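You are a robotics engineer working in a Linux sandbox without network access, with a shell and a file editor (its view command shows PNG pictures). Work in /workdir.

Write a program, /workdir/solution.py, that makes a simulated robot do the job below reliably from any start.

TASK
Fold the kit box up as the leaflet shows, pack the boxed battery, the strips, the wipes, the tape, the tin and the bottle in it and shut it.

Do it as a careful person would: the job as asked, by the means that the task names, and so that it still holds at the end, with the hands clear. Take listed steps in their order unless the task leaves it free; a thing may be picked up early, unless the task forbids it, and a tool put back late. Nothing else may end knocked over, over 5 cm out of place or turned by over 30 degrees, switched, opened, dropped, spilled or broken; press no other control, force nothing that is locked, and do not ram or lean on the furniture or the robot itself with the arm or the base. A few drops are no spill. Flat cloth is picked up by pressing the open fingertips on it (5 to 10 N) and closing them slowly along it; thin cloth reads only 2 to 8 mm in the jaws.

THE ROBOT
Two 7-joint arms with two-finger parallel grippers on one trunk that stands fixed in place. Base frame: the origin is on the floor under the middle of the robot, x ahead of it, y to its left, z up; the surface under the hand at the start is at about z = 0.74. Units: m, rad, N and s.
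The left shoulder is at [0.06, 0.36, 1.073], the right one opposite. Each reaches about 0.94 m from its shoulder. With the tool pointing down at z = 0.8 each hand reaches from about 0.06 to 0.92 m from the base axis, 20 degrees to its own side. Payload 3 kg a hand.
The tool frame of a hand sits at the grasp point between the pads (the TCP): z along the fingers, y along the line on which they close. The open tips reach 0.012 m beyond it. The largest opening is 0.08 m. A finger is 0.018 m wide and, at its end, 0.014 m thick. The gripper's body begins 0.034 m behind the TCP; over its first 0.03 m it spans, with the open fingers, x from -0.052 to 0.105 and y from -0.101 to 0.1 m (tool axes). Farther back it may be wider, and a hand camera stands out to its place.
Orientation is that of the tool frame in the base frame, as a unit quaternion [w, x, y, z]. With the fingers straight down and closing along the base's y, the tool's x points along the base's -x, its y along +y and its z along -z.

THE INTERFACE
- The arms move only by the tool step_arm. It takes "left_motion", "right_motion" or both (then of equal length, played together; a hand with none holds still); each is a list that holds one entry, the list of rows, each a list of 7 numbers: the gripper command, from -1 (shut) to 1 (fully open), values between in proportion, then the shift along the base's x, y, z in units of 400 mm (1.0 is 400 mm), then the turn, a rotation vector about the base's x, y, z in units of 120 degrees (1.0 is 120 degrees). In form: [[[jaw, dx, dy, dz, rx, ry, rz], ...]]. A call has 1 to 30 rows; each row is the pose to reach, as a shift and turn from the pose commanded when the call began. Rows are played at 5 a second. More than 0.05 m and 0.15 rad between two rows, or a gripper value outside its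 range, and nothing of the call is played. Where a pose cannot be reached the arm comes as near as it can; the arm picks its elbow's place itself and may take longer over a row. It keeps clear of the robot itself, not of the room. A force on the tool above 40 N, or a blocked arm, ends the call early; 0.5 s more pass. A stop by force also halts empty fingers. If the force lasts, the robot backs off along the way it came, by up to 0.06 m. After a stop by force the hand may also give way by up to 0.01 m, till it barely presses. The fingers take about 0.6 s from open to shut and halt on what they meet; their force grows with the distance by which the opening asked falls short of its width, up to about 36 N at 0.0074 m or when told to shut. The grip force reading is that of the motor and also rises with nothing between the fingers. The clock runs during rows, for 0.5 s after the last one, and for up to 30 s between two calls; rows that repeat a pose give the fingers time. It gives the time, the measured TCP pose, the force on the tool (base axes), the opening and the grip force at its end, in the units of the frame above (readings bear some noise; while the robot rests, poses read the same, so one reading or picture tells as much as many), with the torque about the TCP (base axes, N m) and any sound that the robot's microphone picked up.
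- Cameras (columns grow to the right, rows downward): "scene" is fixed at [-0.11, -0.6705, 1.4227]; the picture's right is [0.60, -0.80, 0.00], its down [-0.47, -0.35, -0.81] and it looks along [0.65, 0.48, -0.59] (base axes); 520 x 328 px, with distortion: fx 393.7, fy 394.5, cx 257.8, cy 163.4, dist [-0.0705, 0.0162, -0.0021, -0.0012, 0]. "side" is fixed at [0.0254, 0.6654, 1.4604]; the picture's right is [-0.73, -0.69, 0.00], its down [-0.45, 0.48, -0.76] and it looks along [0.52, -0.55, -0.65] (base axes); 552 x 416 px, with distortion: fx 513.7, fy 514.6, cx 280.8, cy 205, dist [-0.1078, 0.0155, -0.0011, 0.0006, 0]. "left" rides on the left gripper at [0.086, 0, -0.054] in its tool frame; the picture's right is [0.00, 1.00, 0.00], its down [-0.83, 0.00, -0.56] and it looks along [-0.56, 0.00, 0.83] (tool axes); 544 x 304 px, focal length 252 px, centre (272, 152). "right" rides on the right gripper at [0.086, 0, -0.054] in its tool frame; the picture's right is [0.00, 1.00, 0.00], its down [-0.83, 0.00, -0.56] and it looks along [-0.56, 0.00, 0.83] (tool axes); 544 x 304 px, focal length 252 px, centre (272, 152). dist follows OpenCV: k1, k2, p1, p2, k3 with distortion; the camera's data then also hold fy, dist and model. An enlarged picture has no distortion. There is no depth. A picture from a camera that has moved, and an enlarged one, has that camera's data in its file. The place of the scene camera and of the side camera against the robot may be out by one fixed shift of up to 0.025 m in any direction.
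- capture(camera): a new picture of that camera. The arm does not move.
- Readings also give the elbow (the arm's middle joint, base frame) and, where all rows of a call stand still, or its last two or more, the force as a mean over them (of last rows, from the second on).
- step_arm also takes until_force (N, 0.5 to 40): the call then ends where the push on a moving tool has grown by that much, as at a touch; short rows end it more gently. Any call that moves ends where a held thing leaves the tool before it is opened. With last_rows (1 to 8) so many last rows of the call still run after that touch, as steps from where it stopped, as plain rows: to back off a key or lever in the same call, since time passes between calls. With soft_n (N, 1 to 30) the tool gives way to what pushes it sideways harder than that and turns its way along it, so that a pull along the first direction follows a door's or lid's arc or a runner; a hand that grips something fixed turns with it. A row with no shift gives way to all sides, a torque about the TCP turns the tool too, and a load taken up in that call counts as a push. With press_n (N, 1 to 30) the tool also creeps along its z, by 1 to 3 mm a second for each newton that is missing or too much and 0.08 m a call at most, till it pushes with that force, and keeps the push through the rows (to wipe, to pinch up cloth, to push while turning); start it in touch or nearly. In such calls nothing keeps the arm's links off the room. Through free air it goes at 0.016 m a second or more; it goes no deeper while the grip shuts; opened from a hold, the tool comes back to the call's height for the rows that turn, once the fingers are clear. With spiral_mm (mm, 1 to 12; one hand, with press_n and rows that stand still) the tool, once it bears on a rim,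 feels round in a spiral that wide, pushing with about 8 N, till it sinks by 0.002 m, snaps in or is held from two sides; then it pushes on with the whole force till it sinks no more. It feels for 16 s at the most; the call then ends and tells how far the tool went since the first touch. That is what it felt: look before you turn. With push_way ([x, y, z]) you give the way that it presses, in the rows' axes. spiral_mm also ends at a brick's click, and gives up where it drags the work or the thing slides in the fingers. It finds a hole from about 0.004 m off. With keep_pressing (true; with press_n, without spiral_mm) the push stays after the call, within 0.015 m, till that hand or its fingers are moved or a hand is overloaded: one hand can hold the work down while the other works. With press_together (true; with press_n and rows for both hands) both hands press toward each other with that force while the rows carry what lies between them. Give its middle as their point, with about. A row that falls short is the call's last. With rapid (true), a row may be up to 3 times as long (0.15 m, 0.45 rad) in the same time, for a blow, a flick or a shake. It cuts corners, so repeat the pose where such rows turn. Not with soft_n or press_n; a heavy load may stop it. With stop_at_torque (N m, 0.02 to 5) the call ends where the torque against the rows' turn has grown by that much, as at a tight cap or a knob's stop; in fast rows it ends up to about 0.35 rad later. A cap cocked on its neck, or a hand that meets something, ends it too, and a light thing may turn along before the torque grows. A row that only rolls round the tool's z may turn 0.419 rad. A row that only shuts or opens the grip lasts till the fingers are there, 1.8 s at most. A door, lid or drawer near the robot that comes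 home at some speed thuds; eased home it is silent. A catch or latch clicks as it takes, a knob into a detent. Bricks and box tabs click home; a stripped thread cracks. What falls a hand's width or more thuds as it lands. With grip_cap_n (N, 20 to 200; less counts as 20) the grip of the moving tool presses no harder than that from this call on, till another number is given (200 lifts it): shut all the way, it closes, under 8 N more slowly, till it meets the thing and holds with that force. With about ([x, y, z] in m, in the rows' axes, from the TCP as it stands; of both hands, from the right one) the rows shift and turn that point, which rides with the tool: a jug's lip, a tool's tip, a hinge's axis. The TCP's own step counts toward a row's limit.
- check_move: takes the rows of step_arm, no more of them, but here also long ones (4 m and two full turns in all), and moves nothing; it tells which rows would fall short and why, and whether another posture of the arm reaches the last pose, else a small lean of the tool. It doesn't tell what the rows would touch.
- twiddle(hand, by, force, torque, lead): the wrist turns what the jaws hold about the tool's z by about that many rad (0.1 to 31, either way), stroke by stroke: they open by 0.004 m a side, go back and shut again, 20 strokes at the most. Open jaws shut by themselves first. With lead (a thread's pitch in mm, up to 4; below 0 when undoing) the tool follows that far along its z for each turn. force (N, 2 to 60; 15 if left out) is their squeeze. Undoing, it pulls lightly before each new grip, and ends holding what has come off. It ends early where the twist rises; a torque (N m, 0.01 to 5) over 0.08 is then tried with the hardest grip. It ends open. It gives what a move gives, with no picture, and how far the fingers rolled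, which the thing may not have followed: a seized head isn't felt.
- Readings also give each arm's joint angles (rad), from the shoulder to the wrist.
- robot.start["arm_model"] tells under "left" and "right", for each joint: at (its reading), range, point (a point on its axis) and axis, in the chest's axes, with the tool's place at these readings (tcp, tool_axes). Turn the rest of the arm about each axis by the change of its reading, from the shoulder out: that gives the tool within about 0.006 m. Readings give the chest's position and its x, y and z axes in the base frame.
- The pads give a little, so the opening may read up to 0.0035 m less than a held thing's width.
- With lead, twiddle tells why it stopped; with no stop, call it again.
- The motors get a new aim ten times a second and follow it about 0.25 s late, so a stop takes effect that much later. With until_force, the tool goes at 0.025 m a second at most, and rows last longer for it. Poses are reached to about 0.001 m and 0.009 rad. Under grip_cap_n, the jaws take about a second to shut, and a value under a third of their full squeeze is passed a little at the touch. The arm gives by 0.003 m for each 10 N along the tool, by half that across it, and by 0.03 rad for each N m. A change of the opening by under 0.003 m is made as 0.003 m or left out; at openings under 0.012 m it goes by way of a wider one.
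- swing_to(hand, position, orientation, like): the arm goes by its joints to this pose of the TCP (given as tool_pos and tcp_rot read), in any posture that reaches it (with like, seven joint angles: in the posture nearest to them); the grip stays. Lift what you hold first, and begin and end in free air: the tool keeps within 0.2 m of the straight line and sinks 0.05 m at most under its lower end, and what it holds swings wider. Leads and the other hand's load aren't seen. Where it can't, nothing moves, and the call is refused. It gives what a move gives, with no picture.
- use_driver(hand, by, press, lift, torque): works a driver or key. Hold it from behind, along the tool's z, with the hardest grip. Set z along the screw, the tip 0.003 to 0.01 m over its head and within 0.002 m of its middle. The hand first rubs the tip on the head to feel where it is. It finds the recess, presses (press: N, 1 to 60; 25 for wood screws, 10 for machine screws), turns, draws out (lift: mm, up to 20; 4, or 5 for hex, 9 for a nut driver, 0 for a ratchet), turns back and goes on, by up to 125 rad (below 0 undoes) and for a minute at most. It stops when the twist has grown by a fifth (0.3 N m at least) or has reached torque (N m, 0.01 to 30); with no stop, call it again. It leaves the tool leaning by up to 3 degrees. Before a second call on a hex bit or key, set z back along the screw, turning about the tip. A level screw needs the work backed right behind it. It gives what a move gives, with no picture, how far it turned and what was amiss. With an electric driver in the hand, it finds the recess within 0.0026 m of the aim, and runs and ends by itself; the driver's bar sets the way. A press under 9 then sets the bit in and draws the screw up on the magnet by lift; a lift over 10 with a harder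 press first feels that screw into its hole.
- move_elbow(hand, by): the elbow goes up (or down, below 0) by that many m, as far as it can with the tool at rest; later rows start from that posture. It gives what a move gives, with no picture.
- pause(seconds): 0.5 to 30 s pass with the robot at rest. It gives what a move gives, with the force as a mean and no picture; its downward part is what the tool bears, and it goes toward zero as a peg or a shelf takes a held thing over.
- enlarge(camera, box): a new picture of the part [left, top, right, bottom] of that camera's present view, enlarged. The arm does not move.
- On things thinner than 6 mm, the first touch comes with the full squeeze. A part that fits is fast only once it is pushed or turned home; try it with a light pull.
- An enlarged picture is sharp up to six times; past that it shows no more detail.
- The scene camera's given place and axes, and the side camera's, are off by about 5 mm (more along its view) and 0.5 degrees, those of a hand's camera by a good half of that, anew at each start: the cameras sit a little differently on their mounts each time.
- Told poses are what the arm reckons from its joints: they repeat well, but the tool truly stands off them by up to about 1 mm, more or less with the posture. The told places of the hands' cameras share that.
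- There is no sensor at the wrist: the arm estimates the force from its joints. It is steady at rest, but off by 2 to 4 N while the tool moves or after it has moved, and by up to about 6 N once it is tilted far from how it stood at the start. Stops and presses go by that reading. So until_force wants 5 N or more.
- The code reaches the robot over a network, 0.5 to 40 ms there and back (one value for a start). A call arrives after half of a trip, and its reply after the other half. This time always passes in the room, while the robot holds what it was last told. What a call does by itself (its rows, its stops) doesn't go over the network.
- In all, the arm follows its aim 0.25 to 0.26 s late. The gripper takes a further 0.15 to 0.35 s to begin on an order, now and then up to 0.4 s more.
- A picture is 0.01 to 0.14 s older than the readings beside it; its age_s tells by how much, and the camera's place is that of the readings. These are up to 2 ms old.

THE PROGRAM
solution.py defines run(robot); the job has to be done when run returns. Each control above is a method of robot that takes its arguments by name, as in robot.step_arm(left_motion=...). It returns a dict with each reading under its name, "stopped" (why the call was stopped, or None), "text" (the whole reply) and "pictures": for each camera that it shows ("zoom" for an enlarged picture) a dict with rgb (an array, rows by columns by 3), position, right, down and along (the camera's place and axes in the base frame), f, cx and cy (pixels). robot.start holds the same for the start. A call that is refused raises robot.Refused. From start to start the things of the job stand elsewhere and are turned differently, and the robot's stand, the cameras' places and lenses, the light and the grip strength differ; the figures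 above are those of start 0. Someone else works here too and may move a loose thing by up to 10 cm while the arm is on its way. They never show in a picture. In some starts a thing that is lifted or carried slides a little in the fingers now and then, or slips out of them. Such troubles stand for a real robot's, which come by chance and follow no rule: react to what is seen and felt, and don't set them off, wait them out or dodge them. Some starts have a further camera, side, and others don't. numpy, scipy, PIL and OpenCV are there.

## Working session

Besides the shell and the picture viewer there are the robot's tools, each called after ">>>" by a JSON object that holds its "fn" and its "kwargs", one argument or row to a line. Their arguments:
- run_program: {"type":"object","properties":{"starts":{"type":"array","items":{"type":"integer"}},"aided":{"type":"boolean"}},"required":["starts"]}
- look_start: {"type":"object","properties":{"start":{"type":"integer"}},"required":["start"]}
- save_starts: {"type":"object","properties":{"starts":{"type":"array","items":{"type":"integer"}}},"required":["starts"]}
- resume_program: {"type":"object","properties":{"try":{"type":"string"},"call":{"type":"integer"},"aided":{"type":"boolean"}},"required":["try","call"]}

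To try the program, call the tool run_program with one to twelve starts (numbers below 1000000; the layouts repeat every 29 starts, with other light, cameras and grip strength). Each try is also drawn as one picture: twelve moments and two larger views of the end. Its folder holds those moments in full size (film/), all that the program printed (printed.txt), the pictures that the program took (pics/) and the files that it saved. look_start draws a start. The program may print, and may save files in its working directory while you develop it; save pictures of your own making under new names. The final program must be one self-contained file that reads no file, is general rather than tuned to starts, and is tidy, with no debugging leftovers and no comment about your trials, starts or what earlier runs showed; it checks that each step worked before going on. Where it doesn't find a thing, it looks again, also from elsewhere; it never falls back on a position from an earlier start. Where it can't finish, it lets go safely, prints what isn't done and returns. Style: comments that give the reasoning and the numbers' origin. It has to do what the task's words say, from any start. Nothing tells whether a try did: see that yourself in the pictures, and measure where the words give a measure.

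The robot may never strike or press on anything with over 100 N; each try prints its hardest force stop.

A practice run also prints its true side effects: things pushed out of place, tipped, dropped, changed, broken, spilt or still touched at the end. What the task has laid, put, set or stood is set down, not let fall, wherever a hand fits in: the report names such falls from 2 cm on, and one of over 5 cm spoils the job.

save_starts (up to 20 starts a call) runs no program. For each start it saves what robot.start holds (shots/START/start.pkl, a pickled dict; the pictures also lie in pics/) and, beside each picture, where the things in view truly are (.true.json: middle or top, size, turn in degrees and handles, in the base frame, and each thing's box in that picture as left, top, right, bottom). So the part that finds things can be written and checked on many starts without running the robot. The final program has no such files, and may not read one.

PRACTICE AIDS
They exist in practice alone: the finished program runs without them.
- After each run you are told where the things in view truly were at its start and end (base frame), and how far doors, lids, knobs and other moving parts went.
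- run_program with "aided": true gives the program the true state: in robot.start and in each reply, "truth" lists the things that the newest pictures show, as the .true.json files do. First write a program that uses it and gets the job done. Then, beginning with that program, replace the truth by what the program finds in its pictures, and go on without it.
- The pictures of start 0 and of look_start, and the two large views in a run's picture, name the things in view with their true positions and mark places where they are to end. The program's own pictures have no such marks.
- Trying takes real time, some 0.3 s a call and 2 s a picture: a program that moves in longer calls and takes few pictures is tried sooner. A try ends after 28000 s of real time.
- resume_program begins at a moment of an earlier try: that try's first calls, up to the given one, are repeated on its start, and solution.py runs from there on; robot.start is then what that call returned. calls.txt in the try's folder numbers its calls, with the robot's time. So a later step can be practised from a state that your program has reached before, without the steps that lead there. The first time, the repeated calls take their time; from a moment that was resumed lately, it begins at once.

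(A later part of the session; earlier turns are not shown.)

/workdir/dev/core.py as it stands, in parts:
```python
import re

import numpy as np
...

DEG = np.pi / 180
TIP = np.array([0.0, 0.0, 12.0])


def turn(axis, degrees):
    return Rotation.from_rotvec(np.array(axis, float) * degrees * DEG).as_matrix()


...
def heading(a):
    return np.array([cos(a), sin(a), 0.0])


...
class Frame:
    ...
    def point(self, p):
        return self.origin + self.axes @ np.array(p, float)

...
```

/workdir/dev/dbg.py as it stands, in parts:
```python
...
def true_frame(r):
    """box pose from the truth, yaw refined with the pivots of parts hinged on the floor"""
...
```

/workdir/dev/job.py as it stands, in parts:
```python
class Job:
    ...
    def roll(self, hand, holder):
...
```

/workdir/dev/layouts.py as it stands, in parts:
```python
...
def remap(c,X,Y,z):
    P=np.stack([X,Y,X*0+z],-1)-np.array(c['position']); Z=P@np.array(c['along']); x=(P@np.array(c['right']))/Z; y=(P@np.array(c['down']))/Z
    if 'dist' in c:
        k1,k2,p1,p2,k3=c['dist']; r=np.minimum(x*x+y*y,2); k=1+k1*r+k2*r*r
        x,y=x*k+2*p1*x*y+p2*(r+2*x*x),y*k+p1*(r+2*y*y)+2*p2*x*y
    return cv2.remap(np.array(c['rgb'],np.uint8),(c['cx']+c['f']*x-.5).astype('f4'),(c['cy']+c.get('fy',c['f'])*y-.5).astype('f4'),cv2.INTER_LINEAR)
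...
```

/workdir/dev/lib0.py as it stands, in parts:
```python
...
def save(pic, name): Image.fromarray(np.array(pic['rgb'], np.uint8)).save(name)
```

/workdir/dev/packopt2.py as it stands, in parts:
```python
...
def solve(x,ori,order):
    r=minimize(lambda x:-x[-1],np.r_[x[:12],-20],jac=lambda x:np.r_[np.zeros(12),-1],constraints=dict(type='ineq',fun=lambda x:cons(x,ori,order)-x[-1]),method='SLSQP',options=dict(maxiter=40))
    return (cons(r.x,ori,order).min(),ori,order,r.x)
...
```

View /workdir/tmp/t.png

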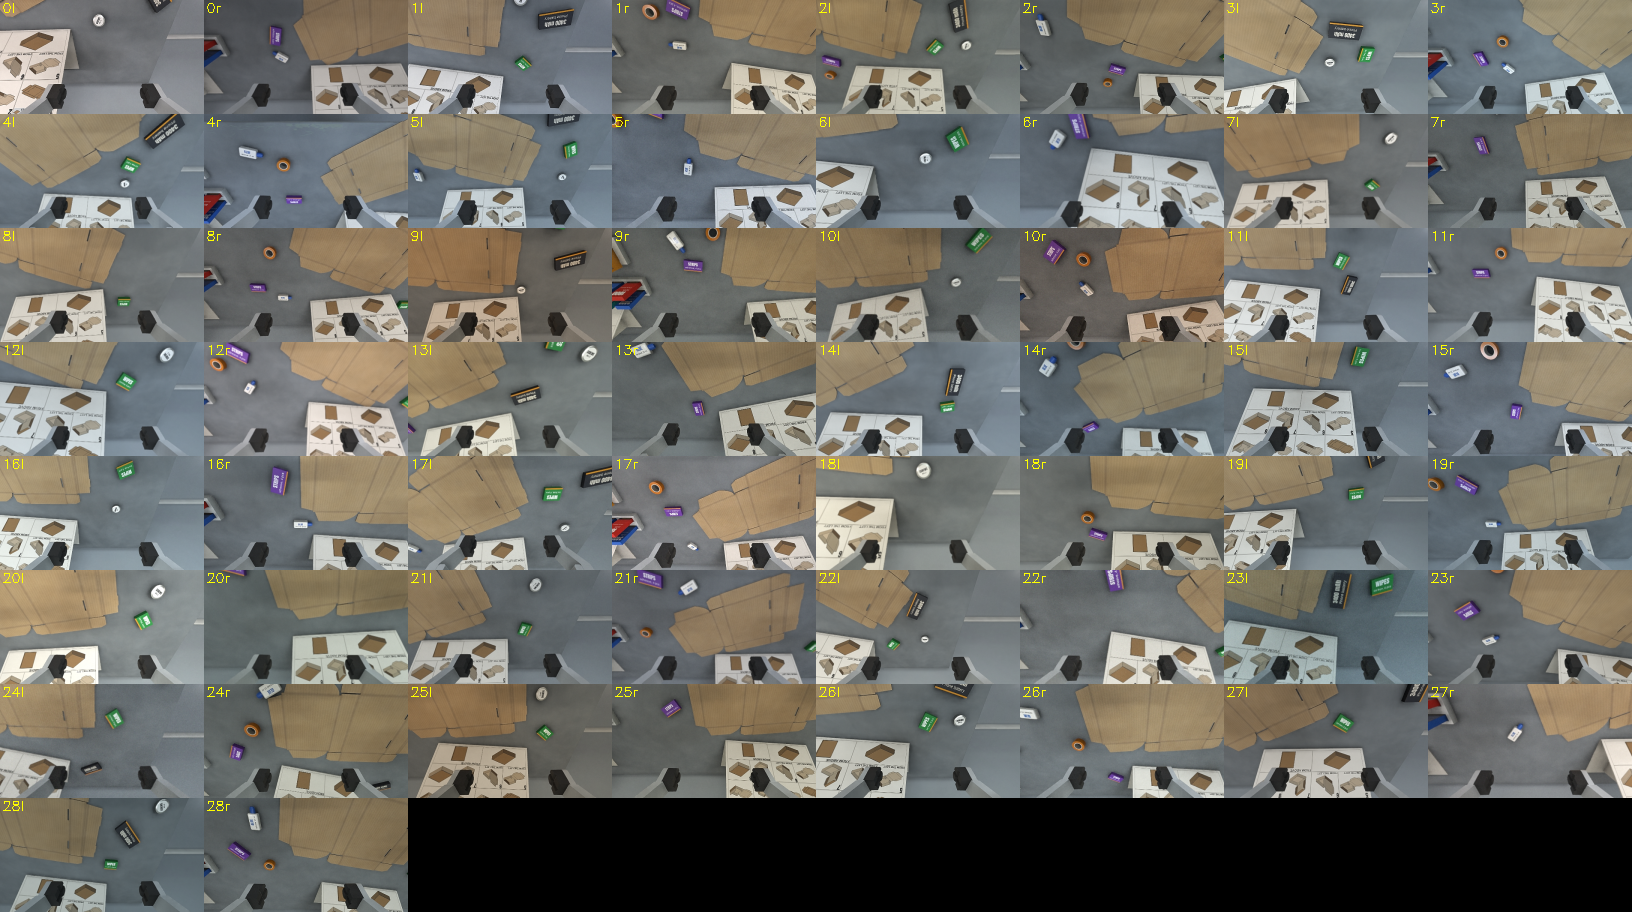

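View /workdir/tmp/o.png

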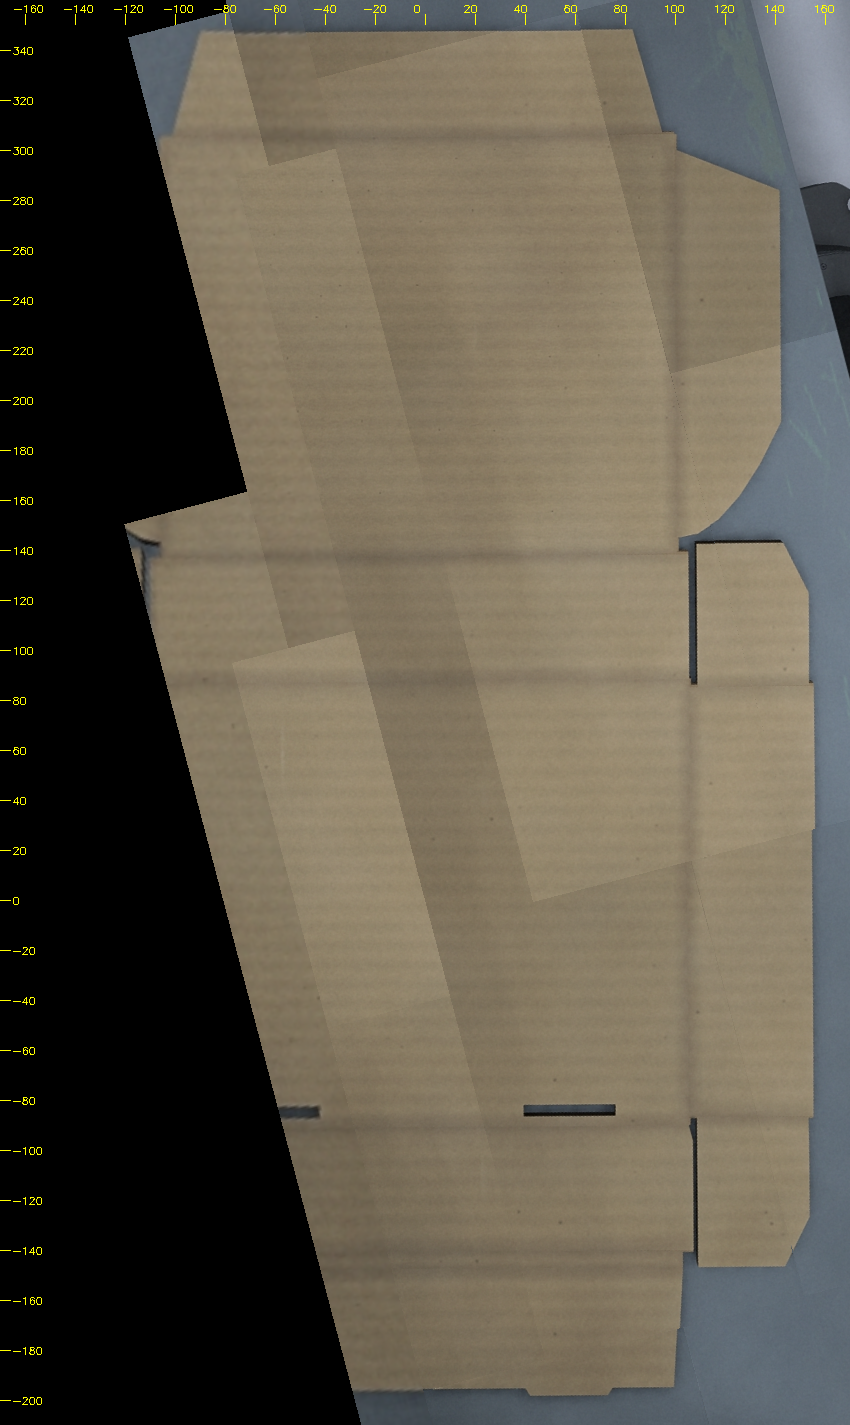

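```bash
cd /workdir && python3 - <<'E'
import pickle, numpy as np, cv2
def proj(c,P):
    d=np.array(P)-c['position']; z=d@c['along']; return int(c['cx']+c['f']*(d@c['right'])/z), int(c['cy']+c['f']*(d@c['down'])/z)
for s in (29,30,31,32,33,51):
    v=pickle.load(open(f'runs/049_start{s}/views.pkl','rb'))
    t=v[0]['truth']; t=t['things'] if isinstance(t,dict) else t
    b=[x for x in t if x['name']=='kit box'][0]['centre']
    for h in('left','right'):
        o=f'{s} {h} '
        for x in v:
            c=x['pictures'].get(h)
            if c is None: continue
            u,w=proj(c,b)
            im=c['rgb'].astype(float)
            if 5<u<538 and 5<w<298: o+=f"card{np.round(np.median(im[w-4:w+5,u-4:u+5].reshape(-1,3),0)).astype(int)} "
            o+=f"med{np.median(im.reshape(-1,3),0).astype(int)} | "
        print(o)
E
```

```text
29 left card[169 148 109] med[140 139 127] | card[180 158 117] med[130 139 133] | card[180 157 118] med[124 129 119] | card[188 164 123] med[123 129 119] | 
29 right med[117 121 114] | card[155 135 103] med[104 110 108] | card[174 152 117] med[154 141 118] | card[158 138 105] med[104 109 102] | 
30 left card[138 120  87] med[105 112 104] | card[130 113  83] med[91 99 96] | card[133 116  84] med[101 107  93] | card[128 112  82] med[89 95 83] | 
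30 right card[126 110  83] med[93 99 97] | card[152 133 101] med[104 111 108] | card[144 125  95] med[112 118 104] | card[144 126  95] med[ 97 103  95] | 
31 left med[106 113 109] | card[151 133 102] med[112 121 121] | card[142 126  97] med[ 99 102  96] | card[148 131 101] med[ 95 103  99] | 
31 right card[140 122  91] med[103 108 101] | card[145 126  95] med[100 105 102] | card[158 138 105] med[119 117 101] | card[151 131 100] med[ 95 101  96] | 
32 left card[173 146 109] med[134 140 131] | card[189 163 122] med[135 142 137] | card[172 147 110] med[123 126 113] | card[173 147 110] med[125 130 117] | 
32 right card[149 129  97] med[109 115 106] | card[176 155 117] med[117 124 116] | card[162 144 111] med[111 118 115] | card[140 122  92] med[100 106  99] | 
33 left card[156 135 102] med[114 116 106] | card[167 144 110] med[113 119 118] | card[163 140 105] med[114 119 112] | card[157 134 100] med[118 123 108] | 
33 right card[158 134  98] med[103 106  99] | card[167 141 104] med[103 104 100] | card[173 146 107] med[116 119 113] | card[148 124  89] med[112 114  98] | 
51 left card[154 135 102] med[104 110 108] | card[141 122  92] med[101 108 107] | card[149 128  97] med[124 123 105] | card[144 125  96] med[105 112 103] | 
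51 right med[90 92 90] | card[161 137 101] med[113 117 109] | card[146 124  92] med[106 109 101] | card[145 123  91] med[96 99 94] | 
```

```bash
cd /workdir && cat > dev/vision.py <<'E'


# ---------------------------------------------------------------- the blank

def both_ways(half):
    """A panel that is symmetric about the v axis, from the corners on its +u side."""
    return half + [(-u, v) for u, v in half[::-1]]


def make_panels():
    """name: (parent, point on the crease, heading from the crease to the free edge, flat outline)."""
    panels = {
        'floor': (None, None, None, both_ways([(106.5, -89), (106.5, 89)])),
        'front': ('floor', (0, -89), -90, both_ways([(107, -139), (107, -89)])),
        'top': ('front', (0, -139), -90, both_ways([(102, -146), (102, -139)])),
        'inner': ('top', (0, -146), -90, both_ways([(100, -194.5), (102, -146)])),
        'back': ('floor', (0, 89), 90, both_ways([(106, 89), (106, 139)])),
        'lid': ('back', (0, 139), 90, both_ways([(102, 139), (102, 307)])),
        'flap': ('lid', (0, 307), 90, both_ways([(98, 307), (86, 348)]))}
    for s, end in ((1, 'near'), (-1, 'far')):
        def side(*corners):
            return [(s * u, v) for u, v in corners[::s]]
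        panels[end + ' side'] = ('floor', (s * 106.5, 0), 90 - s * 90,
                                 side((106.5, -85.7), (156.5, -85.7), (156.5, 85.7), (106.5, 85.7)))
        panels[end + ' front ear'] = (end + ' side', (0, -85.7), -90,
                                      side((109.5, -145), (144.5, -145), (154.5, -125), (154.5, -85.7), (109.5, -85.7)))
        panels[end + ' back ear'] = (end + ' side', (0, 85.7), 90,
                                     side((109.5, 85.7), (154.5, 85.7), (154.5, 122), (144.5, 142), (109.5, 142)))
        panels[end + ' wing'] = ('lid', (s * 102, 0), 90 - s * 90,
                                 side((102, 146), (110, 147), (120, 154), (135, 176), (143, 192), (143, 285), (102, 300)))
    return panels


PANELS = make_panels()


def rim_samples(outline, spacing=7.0):
    """Points along an anticlockwise outline (corners left out) and the outline's direction there."""
    points, ways = [], []
    for a, b in zip(np.array(outline, float), np.roll(outline, -1, 0)):
        length = np.linalg.norm(b - a)
        n = max(1, int(length / spacing))
        points += [np.r_[a + (b - a) * (k + 0.5) / n, 0] for k in range(n)]
        ways += [np.r_[(b - a) / length, 0]] * n
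    return np.array(points), np.array(ways)


RIMS = {name: rim_samples(panel[3]) for name, panel in PANELS.items()}
CORNERS = {name: np.array([(u, v, 0.0) for u, v in panel[3]]) for name, panel in PANELS.items()}


def unfold(place, folds):
    """Rotation and offset that take each flat panel's middle plane to the base frame."""
    frames = {}
    for name, (parent, crease, out, _) in PANELS.items():
        if parent is None:
            frames[name] = place.axes, place.point([0, 0, CARD / 2])
            continue
        R, t = frames[parent]
        fold, crease = turn(heading(out - 90), folds.get(name, 0)), np.r_[crease, 0.0]
        frames[name] = R @ fold, t + R @ (crease - fold @ crease)
    return frames


def solids(place, folds):
    """The corners of each panel's two faces, in the base frame."""
    return [np.vstack([CORNERS[name] + [0, 0, w] for w in (-CARD / 2, CARD / 2)]) @ R.T + t
            for name, (R, t) in unfold(place, folds).items()]


# ---------------------------------------------------------------- pictures

class View:
    """One picture of a hand's camera, balanced so that the grey table reads 1 in each colour."""

    def __init__(self, picture, hand, mount, robot_parts):
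        self.hand, self.f = hand, picture['f']
        self.middle = np.array([picture['cx'], picture['cy']]) - 0.5
        self.told = np.array(picture['position']) * 1000, np.column_stack([picture[k] for k in ('right', 'down', 'along')])
        self.mount(mount)
        rgb = cv2.GaussianBlur(np.array(picture['rgb'], np.float32), (0, 0), 0.7)
        self.free = self.cover(robot_parts, grow=4) == 0
        pixels, grey = rgb[::3, ::3][self.free[::3, ::3]], np.ones(3, np.float32)
        pixels = pixels[(pixels.mean(1) > 50) & (pixels.mean(1) < 175)]
        for spread in (0.25, 0.15):
            plain = pixels[np.ptp(pixels / grey, axis=1) < spread * (pixels / grey).mean(1)]
            grey = np.median(plain, 0) if len(plain) > 50 else np.float32([110, 110, 110])
        self.rgb = rgb / grey
        r, g, b = cv2.split(self.rgb)
        self.light = (r + g + b) / 3
        self.warmth = r - b
        self.green = (g - (r + b) / 2) / (self.light + 0.1)
        self.card = (self.warmth > 0.2 * (self.light + 0.1)) & (self.warmth < 0.8 * self.light) & (abs(self.green) < 0.12)

    def mount(self, error):
        """Takes out the camera's error on its mount: a shift (mm) and a turn (degrees) in its own axes."""
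        place, axes = self.told
        self.place, self.axes = place + axes @ error[:3], axes @ turn(error[3:], 1)

    def depth(self, points):
        return (points - self.place) @ self.axes[:, 2]

    def pixel(self, points):
        q = (points - self.place) @ self.axes
        return self.middle + self.f * q[..., :2] / np.maximum(q[..., 2:], 5)

    def ground(self, pixels, z):
        ray = np.concatenate([(pixels - self.middle) / self.f, np.ones(np.shape(pixels)[:-1] + (1,))], -1) @ self.axes.T
        return self.place + ray * (z - self.place[2]) / np.minimum(ray[..., 2:], -0.05)

    def cover(self, bodies, grow=0):
        """Where convex bodies (each given by its corners) lie in the picture."""
        mask = np.zeros((int(self.middle[1] * 2 + 1), int(self.middle[0] * 2 + 1)), np.uint8)
        for corners in bodies:
            d = self.depth(corners) - 15
            ahead, behind = corners[d > 0], corners[d <= 0]
            if len(ahead) and len(behind):
                share = (d[d > 0, None] / (d[d > 0, None] - d[None, d <= 0]))[..., None]
                ahead = np.vstack([ahead, (ahead[:, None] * (1 - share) + behind[None] * share).reshape(-1, 3)])
            if len(ahead):
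                cv2.fillConvexPoly(mask, cv2.convexHull(np.int32(self.pixel(ahead) * 8)), 1, shift=3)
        return cv2.dilate(mask, np.ones((2 * grow + 1,) * 2, np.uint8))

    @staticmethod
    def read(image, pixels):
        """The image's values at these pixels (rows by columns by 2), 0 outside it."""
        return cv2.remap(np.float32(image), np.float32(pixels), None, cv2.INTER_LINEAR)

    def plan(self, image, xs, ys, z):
        """The image as seen from above on the level z: rows along x, columns along y."""
        return self.read(image, self.pixel(np.stack([*np.meshgrid(xs, ys, indexing='ij'), np.full((len(xs), len(ys)), z)], -1)))


def outline_matches(view, place, folds, reach):
    """Pairs points of the box's outline with the card's edge in the picture, up to `reach` pixels off."""
    frames, names, local, points, ways, outward = unfold(place, folds), [], [], [], [], []
    for name, (R, t) in frames.items():
        rim, way = RIMS[name]
        out = np.cross(way, [0, 0, 1]) @ R.T
        sight = view.place - (rim @ R.T + t)
        # The outline is that of the face turned to the camera. Cut edges are dark, unless they face up into the light.
        face = np.sign(sight @ R[:, 2]) * np.where((out[:, 2] > 0.5) & ((sight * out).sum(1) > 0), -1, 1)
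        rim = rim + np.outer(face, [0, 0, CARD / 2])
        names += [name] * len(rim)
        local.append(rim), points.append(rim @ R.T + t), ways.append(way @ R.T), outward.append(out)
    names, local, points, ways, outward = np.array(names), *map(np.vstack, (local, points, ways, outward))
    at = view.pixel(points)
    normal = (view.pixel(points + ways) - at) @ [[0, -1], [1, 0]]
    normal *= np.sign(((view.pixel(points + outward) - at) * normal).sum(1, keepdims=True))
    normal /= np.linalg.norm(normal, axis=1, keepdims=True) + 1e-9
    steps = np.arange(-reach - 3, reach + 3.1, 0.5)
    lines = at[:, None] + steps[:, None] * normal[:, None]
    # Only edges against the table count: 4 to 9 mm farther out, the box must have ended.
    beyond = at[:, None] + (np.array([4.0, 6.5, 9])[:, None] * view.f / np.maximum(view.depth(points), 40)[:, None, None] + 1) * normal[:, None]
    free = view.read(view.free, lines) > 0.99
    seen = (view.read(view.cover(solids(place, folds)), beyond).max(1) == 0) & (view.depth(points) > 40)
    seen &= free[:, abs(steps) <= 3].all(1)
    warmth, card = view.read(view.warmth, lines), view.read(view.card, lines) > 0.5
    drop = (warmth[:, :-4] - warmth[:, 4:])[:, 4:-4]
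    valid = card[:, :-12] & ~card[:, 12:] & free[:, :-12] & free[:, 12:]
    steps = steps[6:-6]
    k = np.argmax(drop * valid * (1 - 0.5 * abs(steps) / reach), 1)
    rows = np.arange(len(k))
    found = seen & valid[rows, k] & (drop[rows, k] > 0.06)
    share = np.maximum(drop - 0.5 * drop[rows, k, None], 0) * (abs(steps - steps[k, None]) <= 2) + 1e-9
    edge = at + normal * ((share * steps).sum(1) / share.sum(1))[:, None]
    return dict(names=names[found], local=local[found], edge=edge[found], normal=normal[found], seen=names[seen])


def misses(view, match, frames):
    """How far, in pixels, each matched point of the outline lies from its edge."""
    points = np.empty_like(match['local'])
    for name, (R, t) in frames.items():
        mine = match['names'] == name
        points[mine] = match['local'][mine] @ R.T + t
    return ((view.pixel(points) - match['edge']) * match['normal']).sum(1)


def fit_box(views, place, folds, slack, mounts=None, reaches=(14, 8, 4, 3)):
    """Fits the box's place, the folds named in `slack` (each with its spread in degrees) and, if given, the mounts."""
    loose, hands = list(slack), list(mounts or ())
    start = np.r_[place.origin[:2], place.yaw, [folds.get(name, 0) for name in loose], np.zeros(6 * len(hands))]
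    spread = np.r_[40, 40, 20, [slack[name] for name in loose], [2, 2, 3, 0.3, 0.3, 0.3] * len(hands)]

    def model(x):
        for k, hand in enumerate(hands):
            mounts[hand] = x[3 + len(loose) + 6 * k:][:6]
        for view in views if hands else ():
            view.mount(mounts[view.hand])
        return Frame(*x[:3], place.mirror, place.origin[2]), {**folds, **dict(zip(loose, x[3:]))}

    def residuals(x):
        frames = unfold(*model(x))
        return np.concatenate([misses(view, match, frames) for view, match in zip(views, matches)])

    x = start.copy()
    for reach in reaches:
        matches = [outline_matches(view, *model(x), reach) for view in views]
        r = residuals(x)
        J = np.column_stack([(residuals(x + 0.1 * e) - r) / 0.1 for e in np.eye(len(x))])
        step = np.zeros(len(x))
        for scale in (reach, reach / 2, reach / 4, reach / 4):
            # Neighbouring points share their errors, so each counts as if it were 2 pixels unsure.
            weight = 0.25 / (1 + ((r + J @ step) / scale) ** 2) ** 2
            H = J.T * weight @ J + np.diag(spread ** -2)
            step = np.linalg.solve(H, (start - x) / spread ** 2 - J.T * weight @ r)
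        x += step
    good = np.concatenate([match['names'] for match in matches])[abs(residuals(x)) < 1.5]
    seen, unsure = np.concatenate([match['seen'] for match in matches]), np.sqrt(np.diag(np.linalg.inv(H)))
    return Fit(*model(x), len(good) / max(len(seen), 30), max(*unsure[:2], 2 * unsure[2]), dict(zip(loose, unsure[3:])))


Fit = collections.namedtuple('Fit', 'place folds share unsure unsure_folds')


def search_box(views, place, folds, yaws):
    """The place, anywhere on the table, where the box's shape covers the most card and the least else."""
    cell, z = 8.0, place.origin[2]
    xs, ys, n = np.arange(-300, 1500, cell), np.arange(-1000, 1000, cell), 60
    plans = [view.plan(np.where(view.card, 1, -1) * view.free, xs, ys, z) for view in views]
    best = (-np.inf, place)
    for yaw in yaws:
        bodies, score = solids(Frame(*place.origin[:2], yaw, place.mirror, z), folds), 0
        for view, plan in zip(views, plans):
            shape = np.zeros((2 * n + 1,) * 2, np.float32)
            for corners in bodies:
                shadow = view.place + (corners - view.place) * (view.place[2] - z) / np.maximum(view.place[2] - corners[:, 2:], 20)
                cv2.fillConvexPoly(shape, cv2.convexHull(np.int32(((shadow - place.origin)[:, 1::-1] / cell + n) * 8)), 1, shift=3)
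            score = score + cv2.matchTemplate(plan, shape, cv2.TM_CCORR)
        i, j = np.unravel_index(score.argmax(), score.shape)
        best = max(best, (score[i, j], Frame(xs[i + n], ys[j + n], yaw, place.mirror, z)), key=lambda b: b[0])
    return best[1]
E
python3 - <<'E'
import re
s=open('/workdir/dev/core.py').read()
s=s.replace("import re\n","import collections\nimport itertools\nimport re\n")
s=s.replace("    return Rotation.from_rotvec(np.array(axis, float) * degrees * DEG).as_matrix()","    return cv2.Rodrigues(np.array(axis, float) * degrees * DEG)[0]")
s=s.replace("DEG = np.pi / 180\n","DEG = np.pi / 180\nCARD = 3.0\n")
s+='''

def block(xs, ys, zs):
    return np.array(list(itertools.product(xs, ys, zs)), float)


def robot_parts(reading):
    """Convex bodies that hold the fingers, hands and forearms, to be left out of the pictures."""
    parts = []
    for hand in ('left', 'right'):
        w, x, y, z = reading[hand + '_tcp_rot']
        p, R = np.array(reading[hand + '_tool_pos']) * 1000, Rotation.from_quat([x, y, z, w]).as_matrix()
        gap = reading[hand + '_opening'] * 500
        own = [np.vstack([block((-10, 10), (s * (gap - 1), s * (gap + 15)), (13,)),
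                          block((-12, 12), (s * (gap - 1), s * (gap + 28)), (-36,))]) for s in (1, -1)]
        own += [block((-54, 31), (-102, 102), (-36, -115)), block((-50, 50), (-50, 50), (-115, -260))]
        parts += [corners @ R.T + p for corners in own]
    return parts
'''
open('/workdir/dev/core.py','w').write(s)
E
cat > dev/t1.py <<'E'
import sys,time
for f in ('core','dbg','vision'): exec(open(f'/workdir/dev/{f}.py').read())
def draw(view,place,folds,k=2):
    im=cv2.resize(np.uint8(np.clip(view.rgb*110,0,255)),None,fx=k,fy=k,interpolation=cv2.INTER_CUBIC)
    fr=cv2.resize(view.free.astype('u1'),None,fx=k,fy=k)==0; im[fr]=im[fr]*[.7,.7,1]
    m=outline_matches(view,place,folds,4); r=misses(view,m,unfold(place,folds))
    for e,n,d in zip(m['edge'],m['normal'],r):
        p=(e+n*d+.5)*k-.5; cv2.circle(im,tuple(np.int32(p*8)),10,(0,255,0) if abs(d)<1 else (255,0,0),-1,cv2.LINE_AA,3)
    return im
def load(s):
    v=pickle.load(open(f'/workdir/runs/049_start{s}/views.pkl','rb')); out=[]
    for i,x in enumerate(v):
        for h in('left','right'):
            if h in x['pictures']:
                c=x['pictures'][h]
                if i==0: rd=x
                else:
                    rd={}
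                    for hh,xx in (('left',v[1+(i-1)//2*2]),('right',v[2+(i-1)//2*2])):
                        cc=xx['pictures'][hh]; A=np.column_stack([cc[k] for k in('right','down','along')]); Q=A@np.array([[0,-.8267,-.5626],[1,0,0],[0,-.5626,.8267]]).T
                        q=Rotation.from_matrix(Q).as_quat(); rd[hh+'_tcp_rot']=[q[3],*q[:3]]; rd[hh+'_tool_pos']=cc['position']-Q@[.086,0,-.0535]; rd[hh+'_opening']=0
                out.append(View(c,h,np.zeros(6),robot_parts(rd)))
    return v,out
if __name__=='__main__':
  RES={}
  for s in (29,30,31,32,33,51):
    t0=time.time(); v,views=load(s); T=true_frame(v[0]); t1=time.time()
    p=search_box(views[2:4],Frame(500,0,0),{},range(0,360,6)); t2=time.time()
    f0=fit_box(views[2:4],p,{},{}); t3=time.time()
    mounts={'left':np.zeros(6),'right':np.zeros(6)}
    f=fit_box(views,f0.place,{},{},mounts,(8,4,3,3)); t4=time.time()
    e=lambda P:np.round([*(P.origin-T.origin)[:2],(P.yaw-T.yaw+180)%360-180],1)
    print(s,e(p),e(f0.place),e(f.place),'%.2f %.2f'%(f.share,f.unsure),{h:np.round(m,1) for h,m in mounts.items()},np.round([t1-t0,t2-t1,t3-t2,t4-t3],2))
    for w in views:
        m=outline_matches(w,f.place,{},3); r=misses(w,m,unfold(f.place,{}))
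        g=w.ground(m['edge'],743); L=(g-f.place.origin)@f.place.axes
        for n,l,q,d in zip(m['names'],m['local'],L,r):
            rim,way=RIMS[n]; i=np.argmin(abs(rim[:,:2]-l[:2]).sum(1)); o=np.cross(way[i],[0,0,1])
            RES.setdefault((n,tuple(np.round(o[:2],2))),[]).append(((q-l)[:2]@o[:2],d))
    if s==33: Image.fromarray(np.vstack([np.hstack([draw(w,f.place,{},1.5) for w in views[i:i+2]]) for i in (2,4,6)])).save('/workdir/tmp/t.png')
  for k,a in sorted(RES.items()): a=np.array(a); print(k[0],[float(x) for x in k[1]],len(a),'%.2f %.2f px %.2f'%(np.median(a[:,0]),a[:,0].std(),a[:,1].std()))
E
python3 dev/t1.py
```

```text
29 [-2.   0.   1.7] [-4.4 -4.7 -0.1] [-0.   0.4 -0.2] 0.96 0.33 {'left': array([-1.3,  1.4, -3.1, -0. , -0.3,  0.1]), 'right': array([ 1.7,  1.2,  1.3, -0.3,  0.2,  0.2])} [0.07 0.21 0.03 0.16]
30 [ 2. -2. -1.] [ 4.7 -3.  -0.1] [-0.7  0.3  0.5] 0.98 0.30 {'left': array([ 2. ,  0.1,  3.3, -0.2, -0.1, -0.6]), 'right': array([ 1.1, -2.8,  1.9,  0.1,  0.3, -0.4])} [0.09 0.21 0.03 0.15]
31 [-3.   5.   0.1] [-2.7  2.4  0.3] [ 0.  -0.3  0.1] 1.00 0.26 {'left': array([-1.1,  1.4,  2.9, -0.1, -0.1, -0.2]), 'right': array([-2. ,  0.9,  3.6,  0.1, -0.1,  0.1])} [0.06 0.2  0.03 0.16]
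32 [-6.  -2.   2.7] [-3.8 -1.3  0. ] [ 1.  -0.6 -0. ] 1.00 0.28 {'left': array([ 0.9,  0. ,  5.4, -0. ,  0.4,  0. ]), 'right': array([-0.1,  2.4,  0.9, -0.2, -0.1,  0. ])} [0.06 0.21 0.03 0.16]
33 [ 5.  -3.  -1.9] [-0.2  2.1 -0.2] [-1.6  0.5 -0.2] 0.99 0.32 {'left': array([-1.6, -0.1,  3.9,  0.2,  0.1, -0. ]), 'right': array([ 0.2, -0.8, -1.4,  0.1, -0.2, -0.1])} [0.06 0.2  0.03 0.16]
51 [-2.   6.   1.8] [-0.8 -1.4  0.2] [-0.7  0.   0.1] 0.95 0.34 {'left': array([-0.8, -0.9,  1.7, -0. ,  0. , -0.2]), 'right': array([ 1.8,  2.2, -0.7, -0.1,  0.2, -0.5])} [0.06 0.2  0.03 0.15]
far back ear [-1.0, 0.0] 223 -0.05 0.45 px 0.27
far back ear [-0.89, 0.45] 132 0.32 0.54 px 0.31
far back ear [0.0, 1.0] 131 1.06 0.70 px 0.42
far front ear [-1.0, 0.0] 194 0.03 0.37 px 0.20
far front ear [-0.89, -0.45] 109 0.26 0.45 px 0.24
far front ear [0.0, -1.0] 185 0.81 0.61 px 0.34
far side [-1.0, 0.0] 1084 -0.15 0.38 px 0.22
far side [0.0, 1.0] 1 1.62 0.00 px 0.00
far wing [-1.0, 0.0] 446 0.78 0.54 px 0.30
far wing [-0.89, -0.45] 81 1.01 0.45 px 0.26
far wing [-0.83, -0.56] 123 1.15 0.60 px 0.34
far wing [-0.57, -0.82] 2 0.77 0.00 px 0.08
far wing [-0.34, 0.94] 176 -0.22 0.97 px 0.51
flap [-0.96, 0.28] 155 -0.61 0.64 px 0.33
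flap [0.0, 1.0] 624 0.28 0.94 px 0.51
flap [0.96, 0.28] 156 -0.35 0.51 px 0.27
front [0.0, -1.0] 14 1.41 0.55 px 0.31
inner [-1.0, -0.04] 214 1.32 0.44 px 0.32
inner [0.0, -1.0] 840 0.05 1.45 px 0.76
inner [1.0, -0.04] 159 1.23 0.53 px 0.28
lid [-1.0, 0.0] 30 0.57 0.83 px 0.41
lid [0.0, 1.0] 24 0.02 0.94 px 0.56
lid [1.0, 0.0] 25 0.82 0.69 px 0.44
near back ear [0.0, 1.0] 97 1.18 0.96 px 0.47
near back ear [0.89, 0.45] 99 0.50 0.60 px 0.28
near back ear [1.0, 0.0] 168 0.14 0.63 px 0.29
near front ear [0.0, -1.0] 141 0.70 0.89 px 0.52
near front ear [0.89, -0.45] 84 0.02 0.45 px 0.23
near front ear [1.0, 0.0] 140 -0.07 0.36 px 0.17
near side [0.0, -1.0] 2 0.68 0.23 px 0.14
near side [1.0, 0.0] 742 -0.13 0.41 px 0.19
near wing [0.34, 0.94] 150 -0.18 0.89 px 0.43
near wing [0.83, -0.56] 93 1.23 0.94 px 0.47
near wing [0.89, -0.45] 58 1.03 0.86 px 0.42
near wing [1.0, 0.0] 349 0.94 0.58 px 0.32
```

```bash
cd /workdir && python3 - <<'E'
s=open('dev/vision.py').read()
s=s.replace("both_ways([(102, -146), (102, -139)])","both_ways([(103.3, -146), (103.3, -139)])")
s=s.replace("both_ways([(100, -194.5), (102, -146)])","both_ways([(41, -194.3), (43, -197.3), (73, -197.3), (75, -194.3), (101.3, -194.3), (103.3, -146)])")
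s=s.replace("both_ways([(102, 139), (102, 307)])","both_ways([(102.7, 139), (102.7, 307)])")
s=s.replace("both_ways([(98, 307), (86, 348)])","both_ways([(97.5, 307), (85.5, 348.2)])")
s=s.replace("(109.5, -145), (144.5, -145)","(109.5, -145.7), (144.5, -145.7)").replace("(144.5, 142), (109.5, 142)","(144.5, 143), (109.5, 143)").replace("(154.5, 122)","(154.5, 123)").replace("(154.5, -125)","(154.5, -125.5)")
s=s.replace("side((102, 146), (110, 147), (120, 154), (135, 176), (143, 192), (143, 285), (102, 300))","side((102, 146), (111, 147), (121, 154), (136, 175.5), (143.8, 191.5), (143.8, 284.5), (102, 300))")
open('dev/vision.py','w').write(s)
E
python3 dev/t1.py | cut -c1-200 | head -6; python3 dev/t1.py | tail -n +7 | awk '{printf "%s; ", $0}' | sed 's/ px [0-9.]*//g'
```

```text
29 [-2.   0.   1.7] [-4.3 -4.9 -0. ] [ 0.2 -0.3 -0.3] 1.00 0.30 {'left': array([-1.4,  1.5, -3.7, -0. , -0.3,  0.1]), 'right': array([ 1.6,  1.5,  0.9, -0.2,  0.2,  0.2])} [0.07 0.21 0.03 0.16]
30 [ 2. -2. -1.] [ 4.8 -2.9 -0. ] [-0.6  0.2  0.5] 1.00 0.26 {'left': array([ 2.4,  0.4,  3.1, -0.2, -0.1, -0.6]), 'right': array([ 0.8, -2.9,  1.6,  0. ,  0.3, -0.4])} [0.09 0.21 0.03 0.15]
31 [-3.  -3.   0.1] [-2.5  2.3  0.4] [ 0.  -0.5  0.1] 1.00 0.23 {'left': array([-1.2,  1.4,  2.7, -0.1, -0.1, -0.2]), 'right': array([-2.1,  1.2,  3.2,  0.1, -0.1,  0.1])} [0.06 0.21 0.03 0.16]
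32 [-6.  -2.   2.7] [-3.9 -1.2  0. ] [ 1.  -0.7 -0. ] 1.00 0.26 {'left': array([ 0.9,  0.2,  5. , -0. ,  0.4, -0. ]), 'right': array([-0.2,  2.4,  0.5, -0.2, -0.1,  0. ])} [0.05 0.2  0.03 0.16]
33 [-3.   5.  -1.9] [-0.3  2.3 -0.2] [-1.4  0.6 -0.3] 1.00 0.30 {'left': array([-1.6, -0.2,  3.8,  0.1,  0.1, -0. ]), 'right': array([ 0.1, -1.1, -1.7,  0. , -0.2, -0.1])} [0.06 0.21 0.03 0.15]
51 [-2.   6.   1.8] [-0.9 -1.4  0.2] [-0.6  0.1  0.1] 0.98 0.30 {'left': array([-0.8, -0.8,  1.3, -0. ,  0. , -0.2]), 'right': array([ 2. ,  2.5, -1.5, -0.1,  0.2, -0.5])} [0.05 0.2  0.03 0.15]
far back ear [-1.0, 0.0] 223 0.12 0.40; far back ear [-0.89, 0.45] 132 -0.04 0.49; far back ear [0.0, 1.0] 121 -0.03 0.58; far front ear [-1.0, 0.0] 194 0.14 0.33; far front ear [-0.9, -0.44] 109 0.21 0.43; far front ear [0.0, -1.0] 185 0.43 0.65; far side [-1.0, 0.0] 1084 -0.03 0.34; far side [0.0, 1.0] 1 2.12 0.00; far wing [-1.0, 0.0] 447 0.14 0.48; far wing [-0.9, -0.44] 81 0.15 0.42; far wing [-0.82, -0.57] 122 0.39 0.53; far wing [-0.57, -0.82] 2 0.10 0.00; far wing [-0.35, 0.94] 176 -0.12 0.90; flap [-0.96, 0.28] 155 -0.07 0.55; flap [0.0, 1.0] 624 0.19 0.86; flap [0.96, 0.28] 156 0.04 0.41; front [0.0, -1.0] 5 1.82 0.56; inner [-1.0, -0.04] 211 0.07 0.38; inner [-0.83, -0.55] 32 0.53 0.74; inner [0.0, -1.0] 689 -0.07 0.73; inner [0.83, -0.55] 28 0.12 0.84; inner [1.0, -0.04] 158 0.03 0.52; lid [-1.0, 0.0] 28 0.01 0.60; lid [0.0, 1.0] 44 0.31 0.77; lid [1.0, 0.0] 25 0.06 0.52; near back ear [0.0, 1.0] 87 0.16 0.86; near back ear [0.89, 0.45] 99 0.14 0.60; near back ear [1.0, 0.0] 168 0.19 0.60; near front ear [0.0, -1.0] 141 0.18 0.76; near front ear [0.9, -0.44] 84 0.11 0.47; near front ear [1.0, 0.0] 140 0.06 0.37; near side [0.0, -1.0] 2 0.91 0.19; near side [1.0, 0.0] 742 -0.03 0.40; near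 wing [0.35, 0.94] 150 -0.07 0.83; near wing [0.82, -0.57] 91 0.37 0.79; near wing [0.9, -0.44] 58 0.26 0.73; near wing [1.0, 0.0] 348 0.23 0.48; 
```

View /workdir/tmp/t.png

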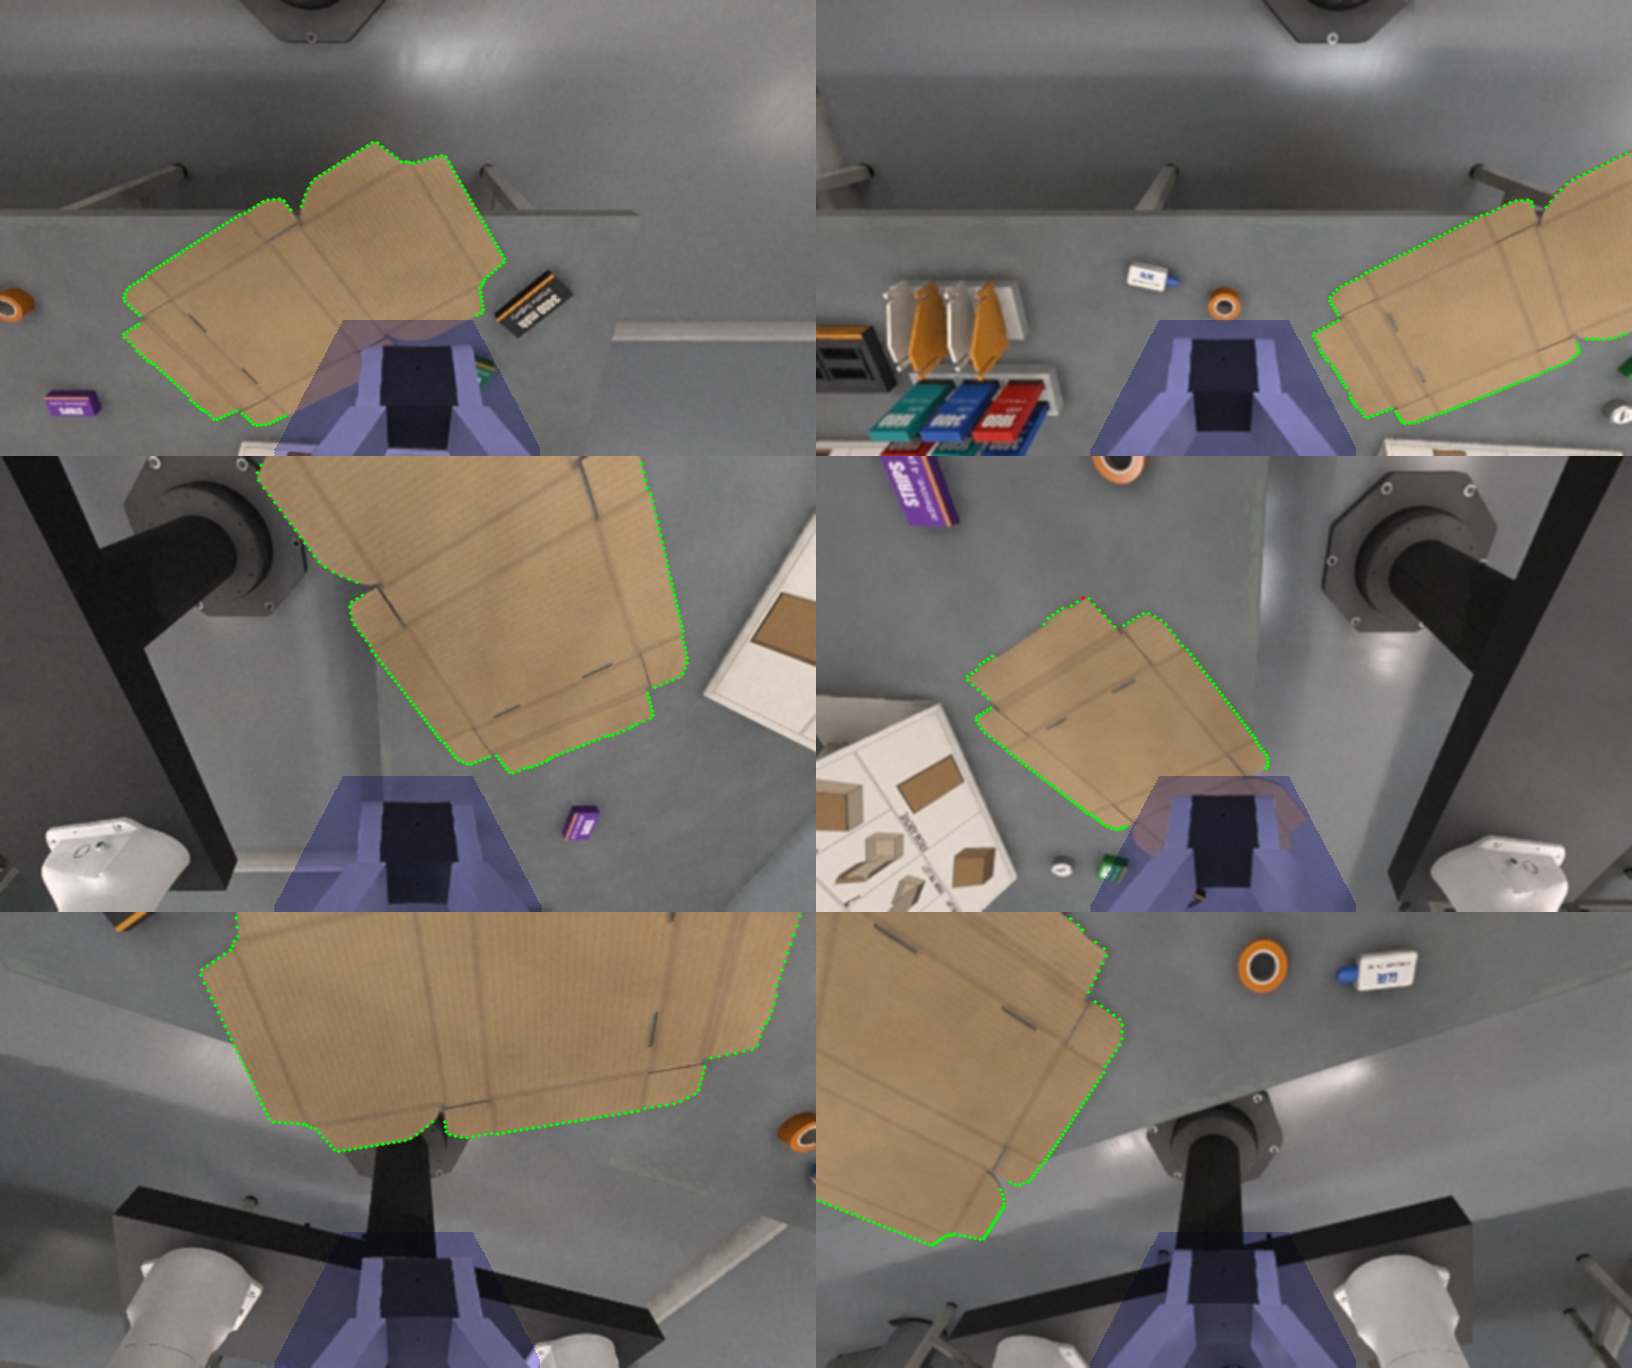

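```bash
cd /workdir && python3 - <<'E'
s=open('dev/core.py').read()
a=s.index("        own = [np.vstack"); b=s.index("        own += [block((-54")
s=s[:a]+"""        own = [np.vstack([block((-9, 9), (s * gap, s * (gap + 14)), (top,)), block((-9, 9), (s * gap, s * (gap + thick)), (end,))])
               for s in (1, -1) for top, end, thick in ((12, -9, 14), (-6, -36, 27))]
"""+s[b:]
open('dev/core.py','w').write(s)
E
cat > dev/t2.py <<'E'
exec(open('/workdir/dev/t1.py').read().split("if __name__")[0])
rows=[]
xs,ys=np.arange(1050,50,-4.),np.arange(700,-800,-4.)
for s in (29,30,31,32,33,51):
    v,views=load(s)
    row=[]
    for w in views[2:6]:
        im=np.stack([w.plan(w.rgb[...,k]*w.free,xs,ys,740) for k in range(3)],-1); row.append(np.uint8(np.clip((im-1)*250+128,0,255)))
    rows.append(np.hstack(row))
Image.fromarray(np.vstack(rows)).save('/workdir/tmp/t.png')
E
python3 dev/t2.py
```

```text
(no output)
```

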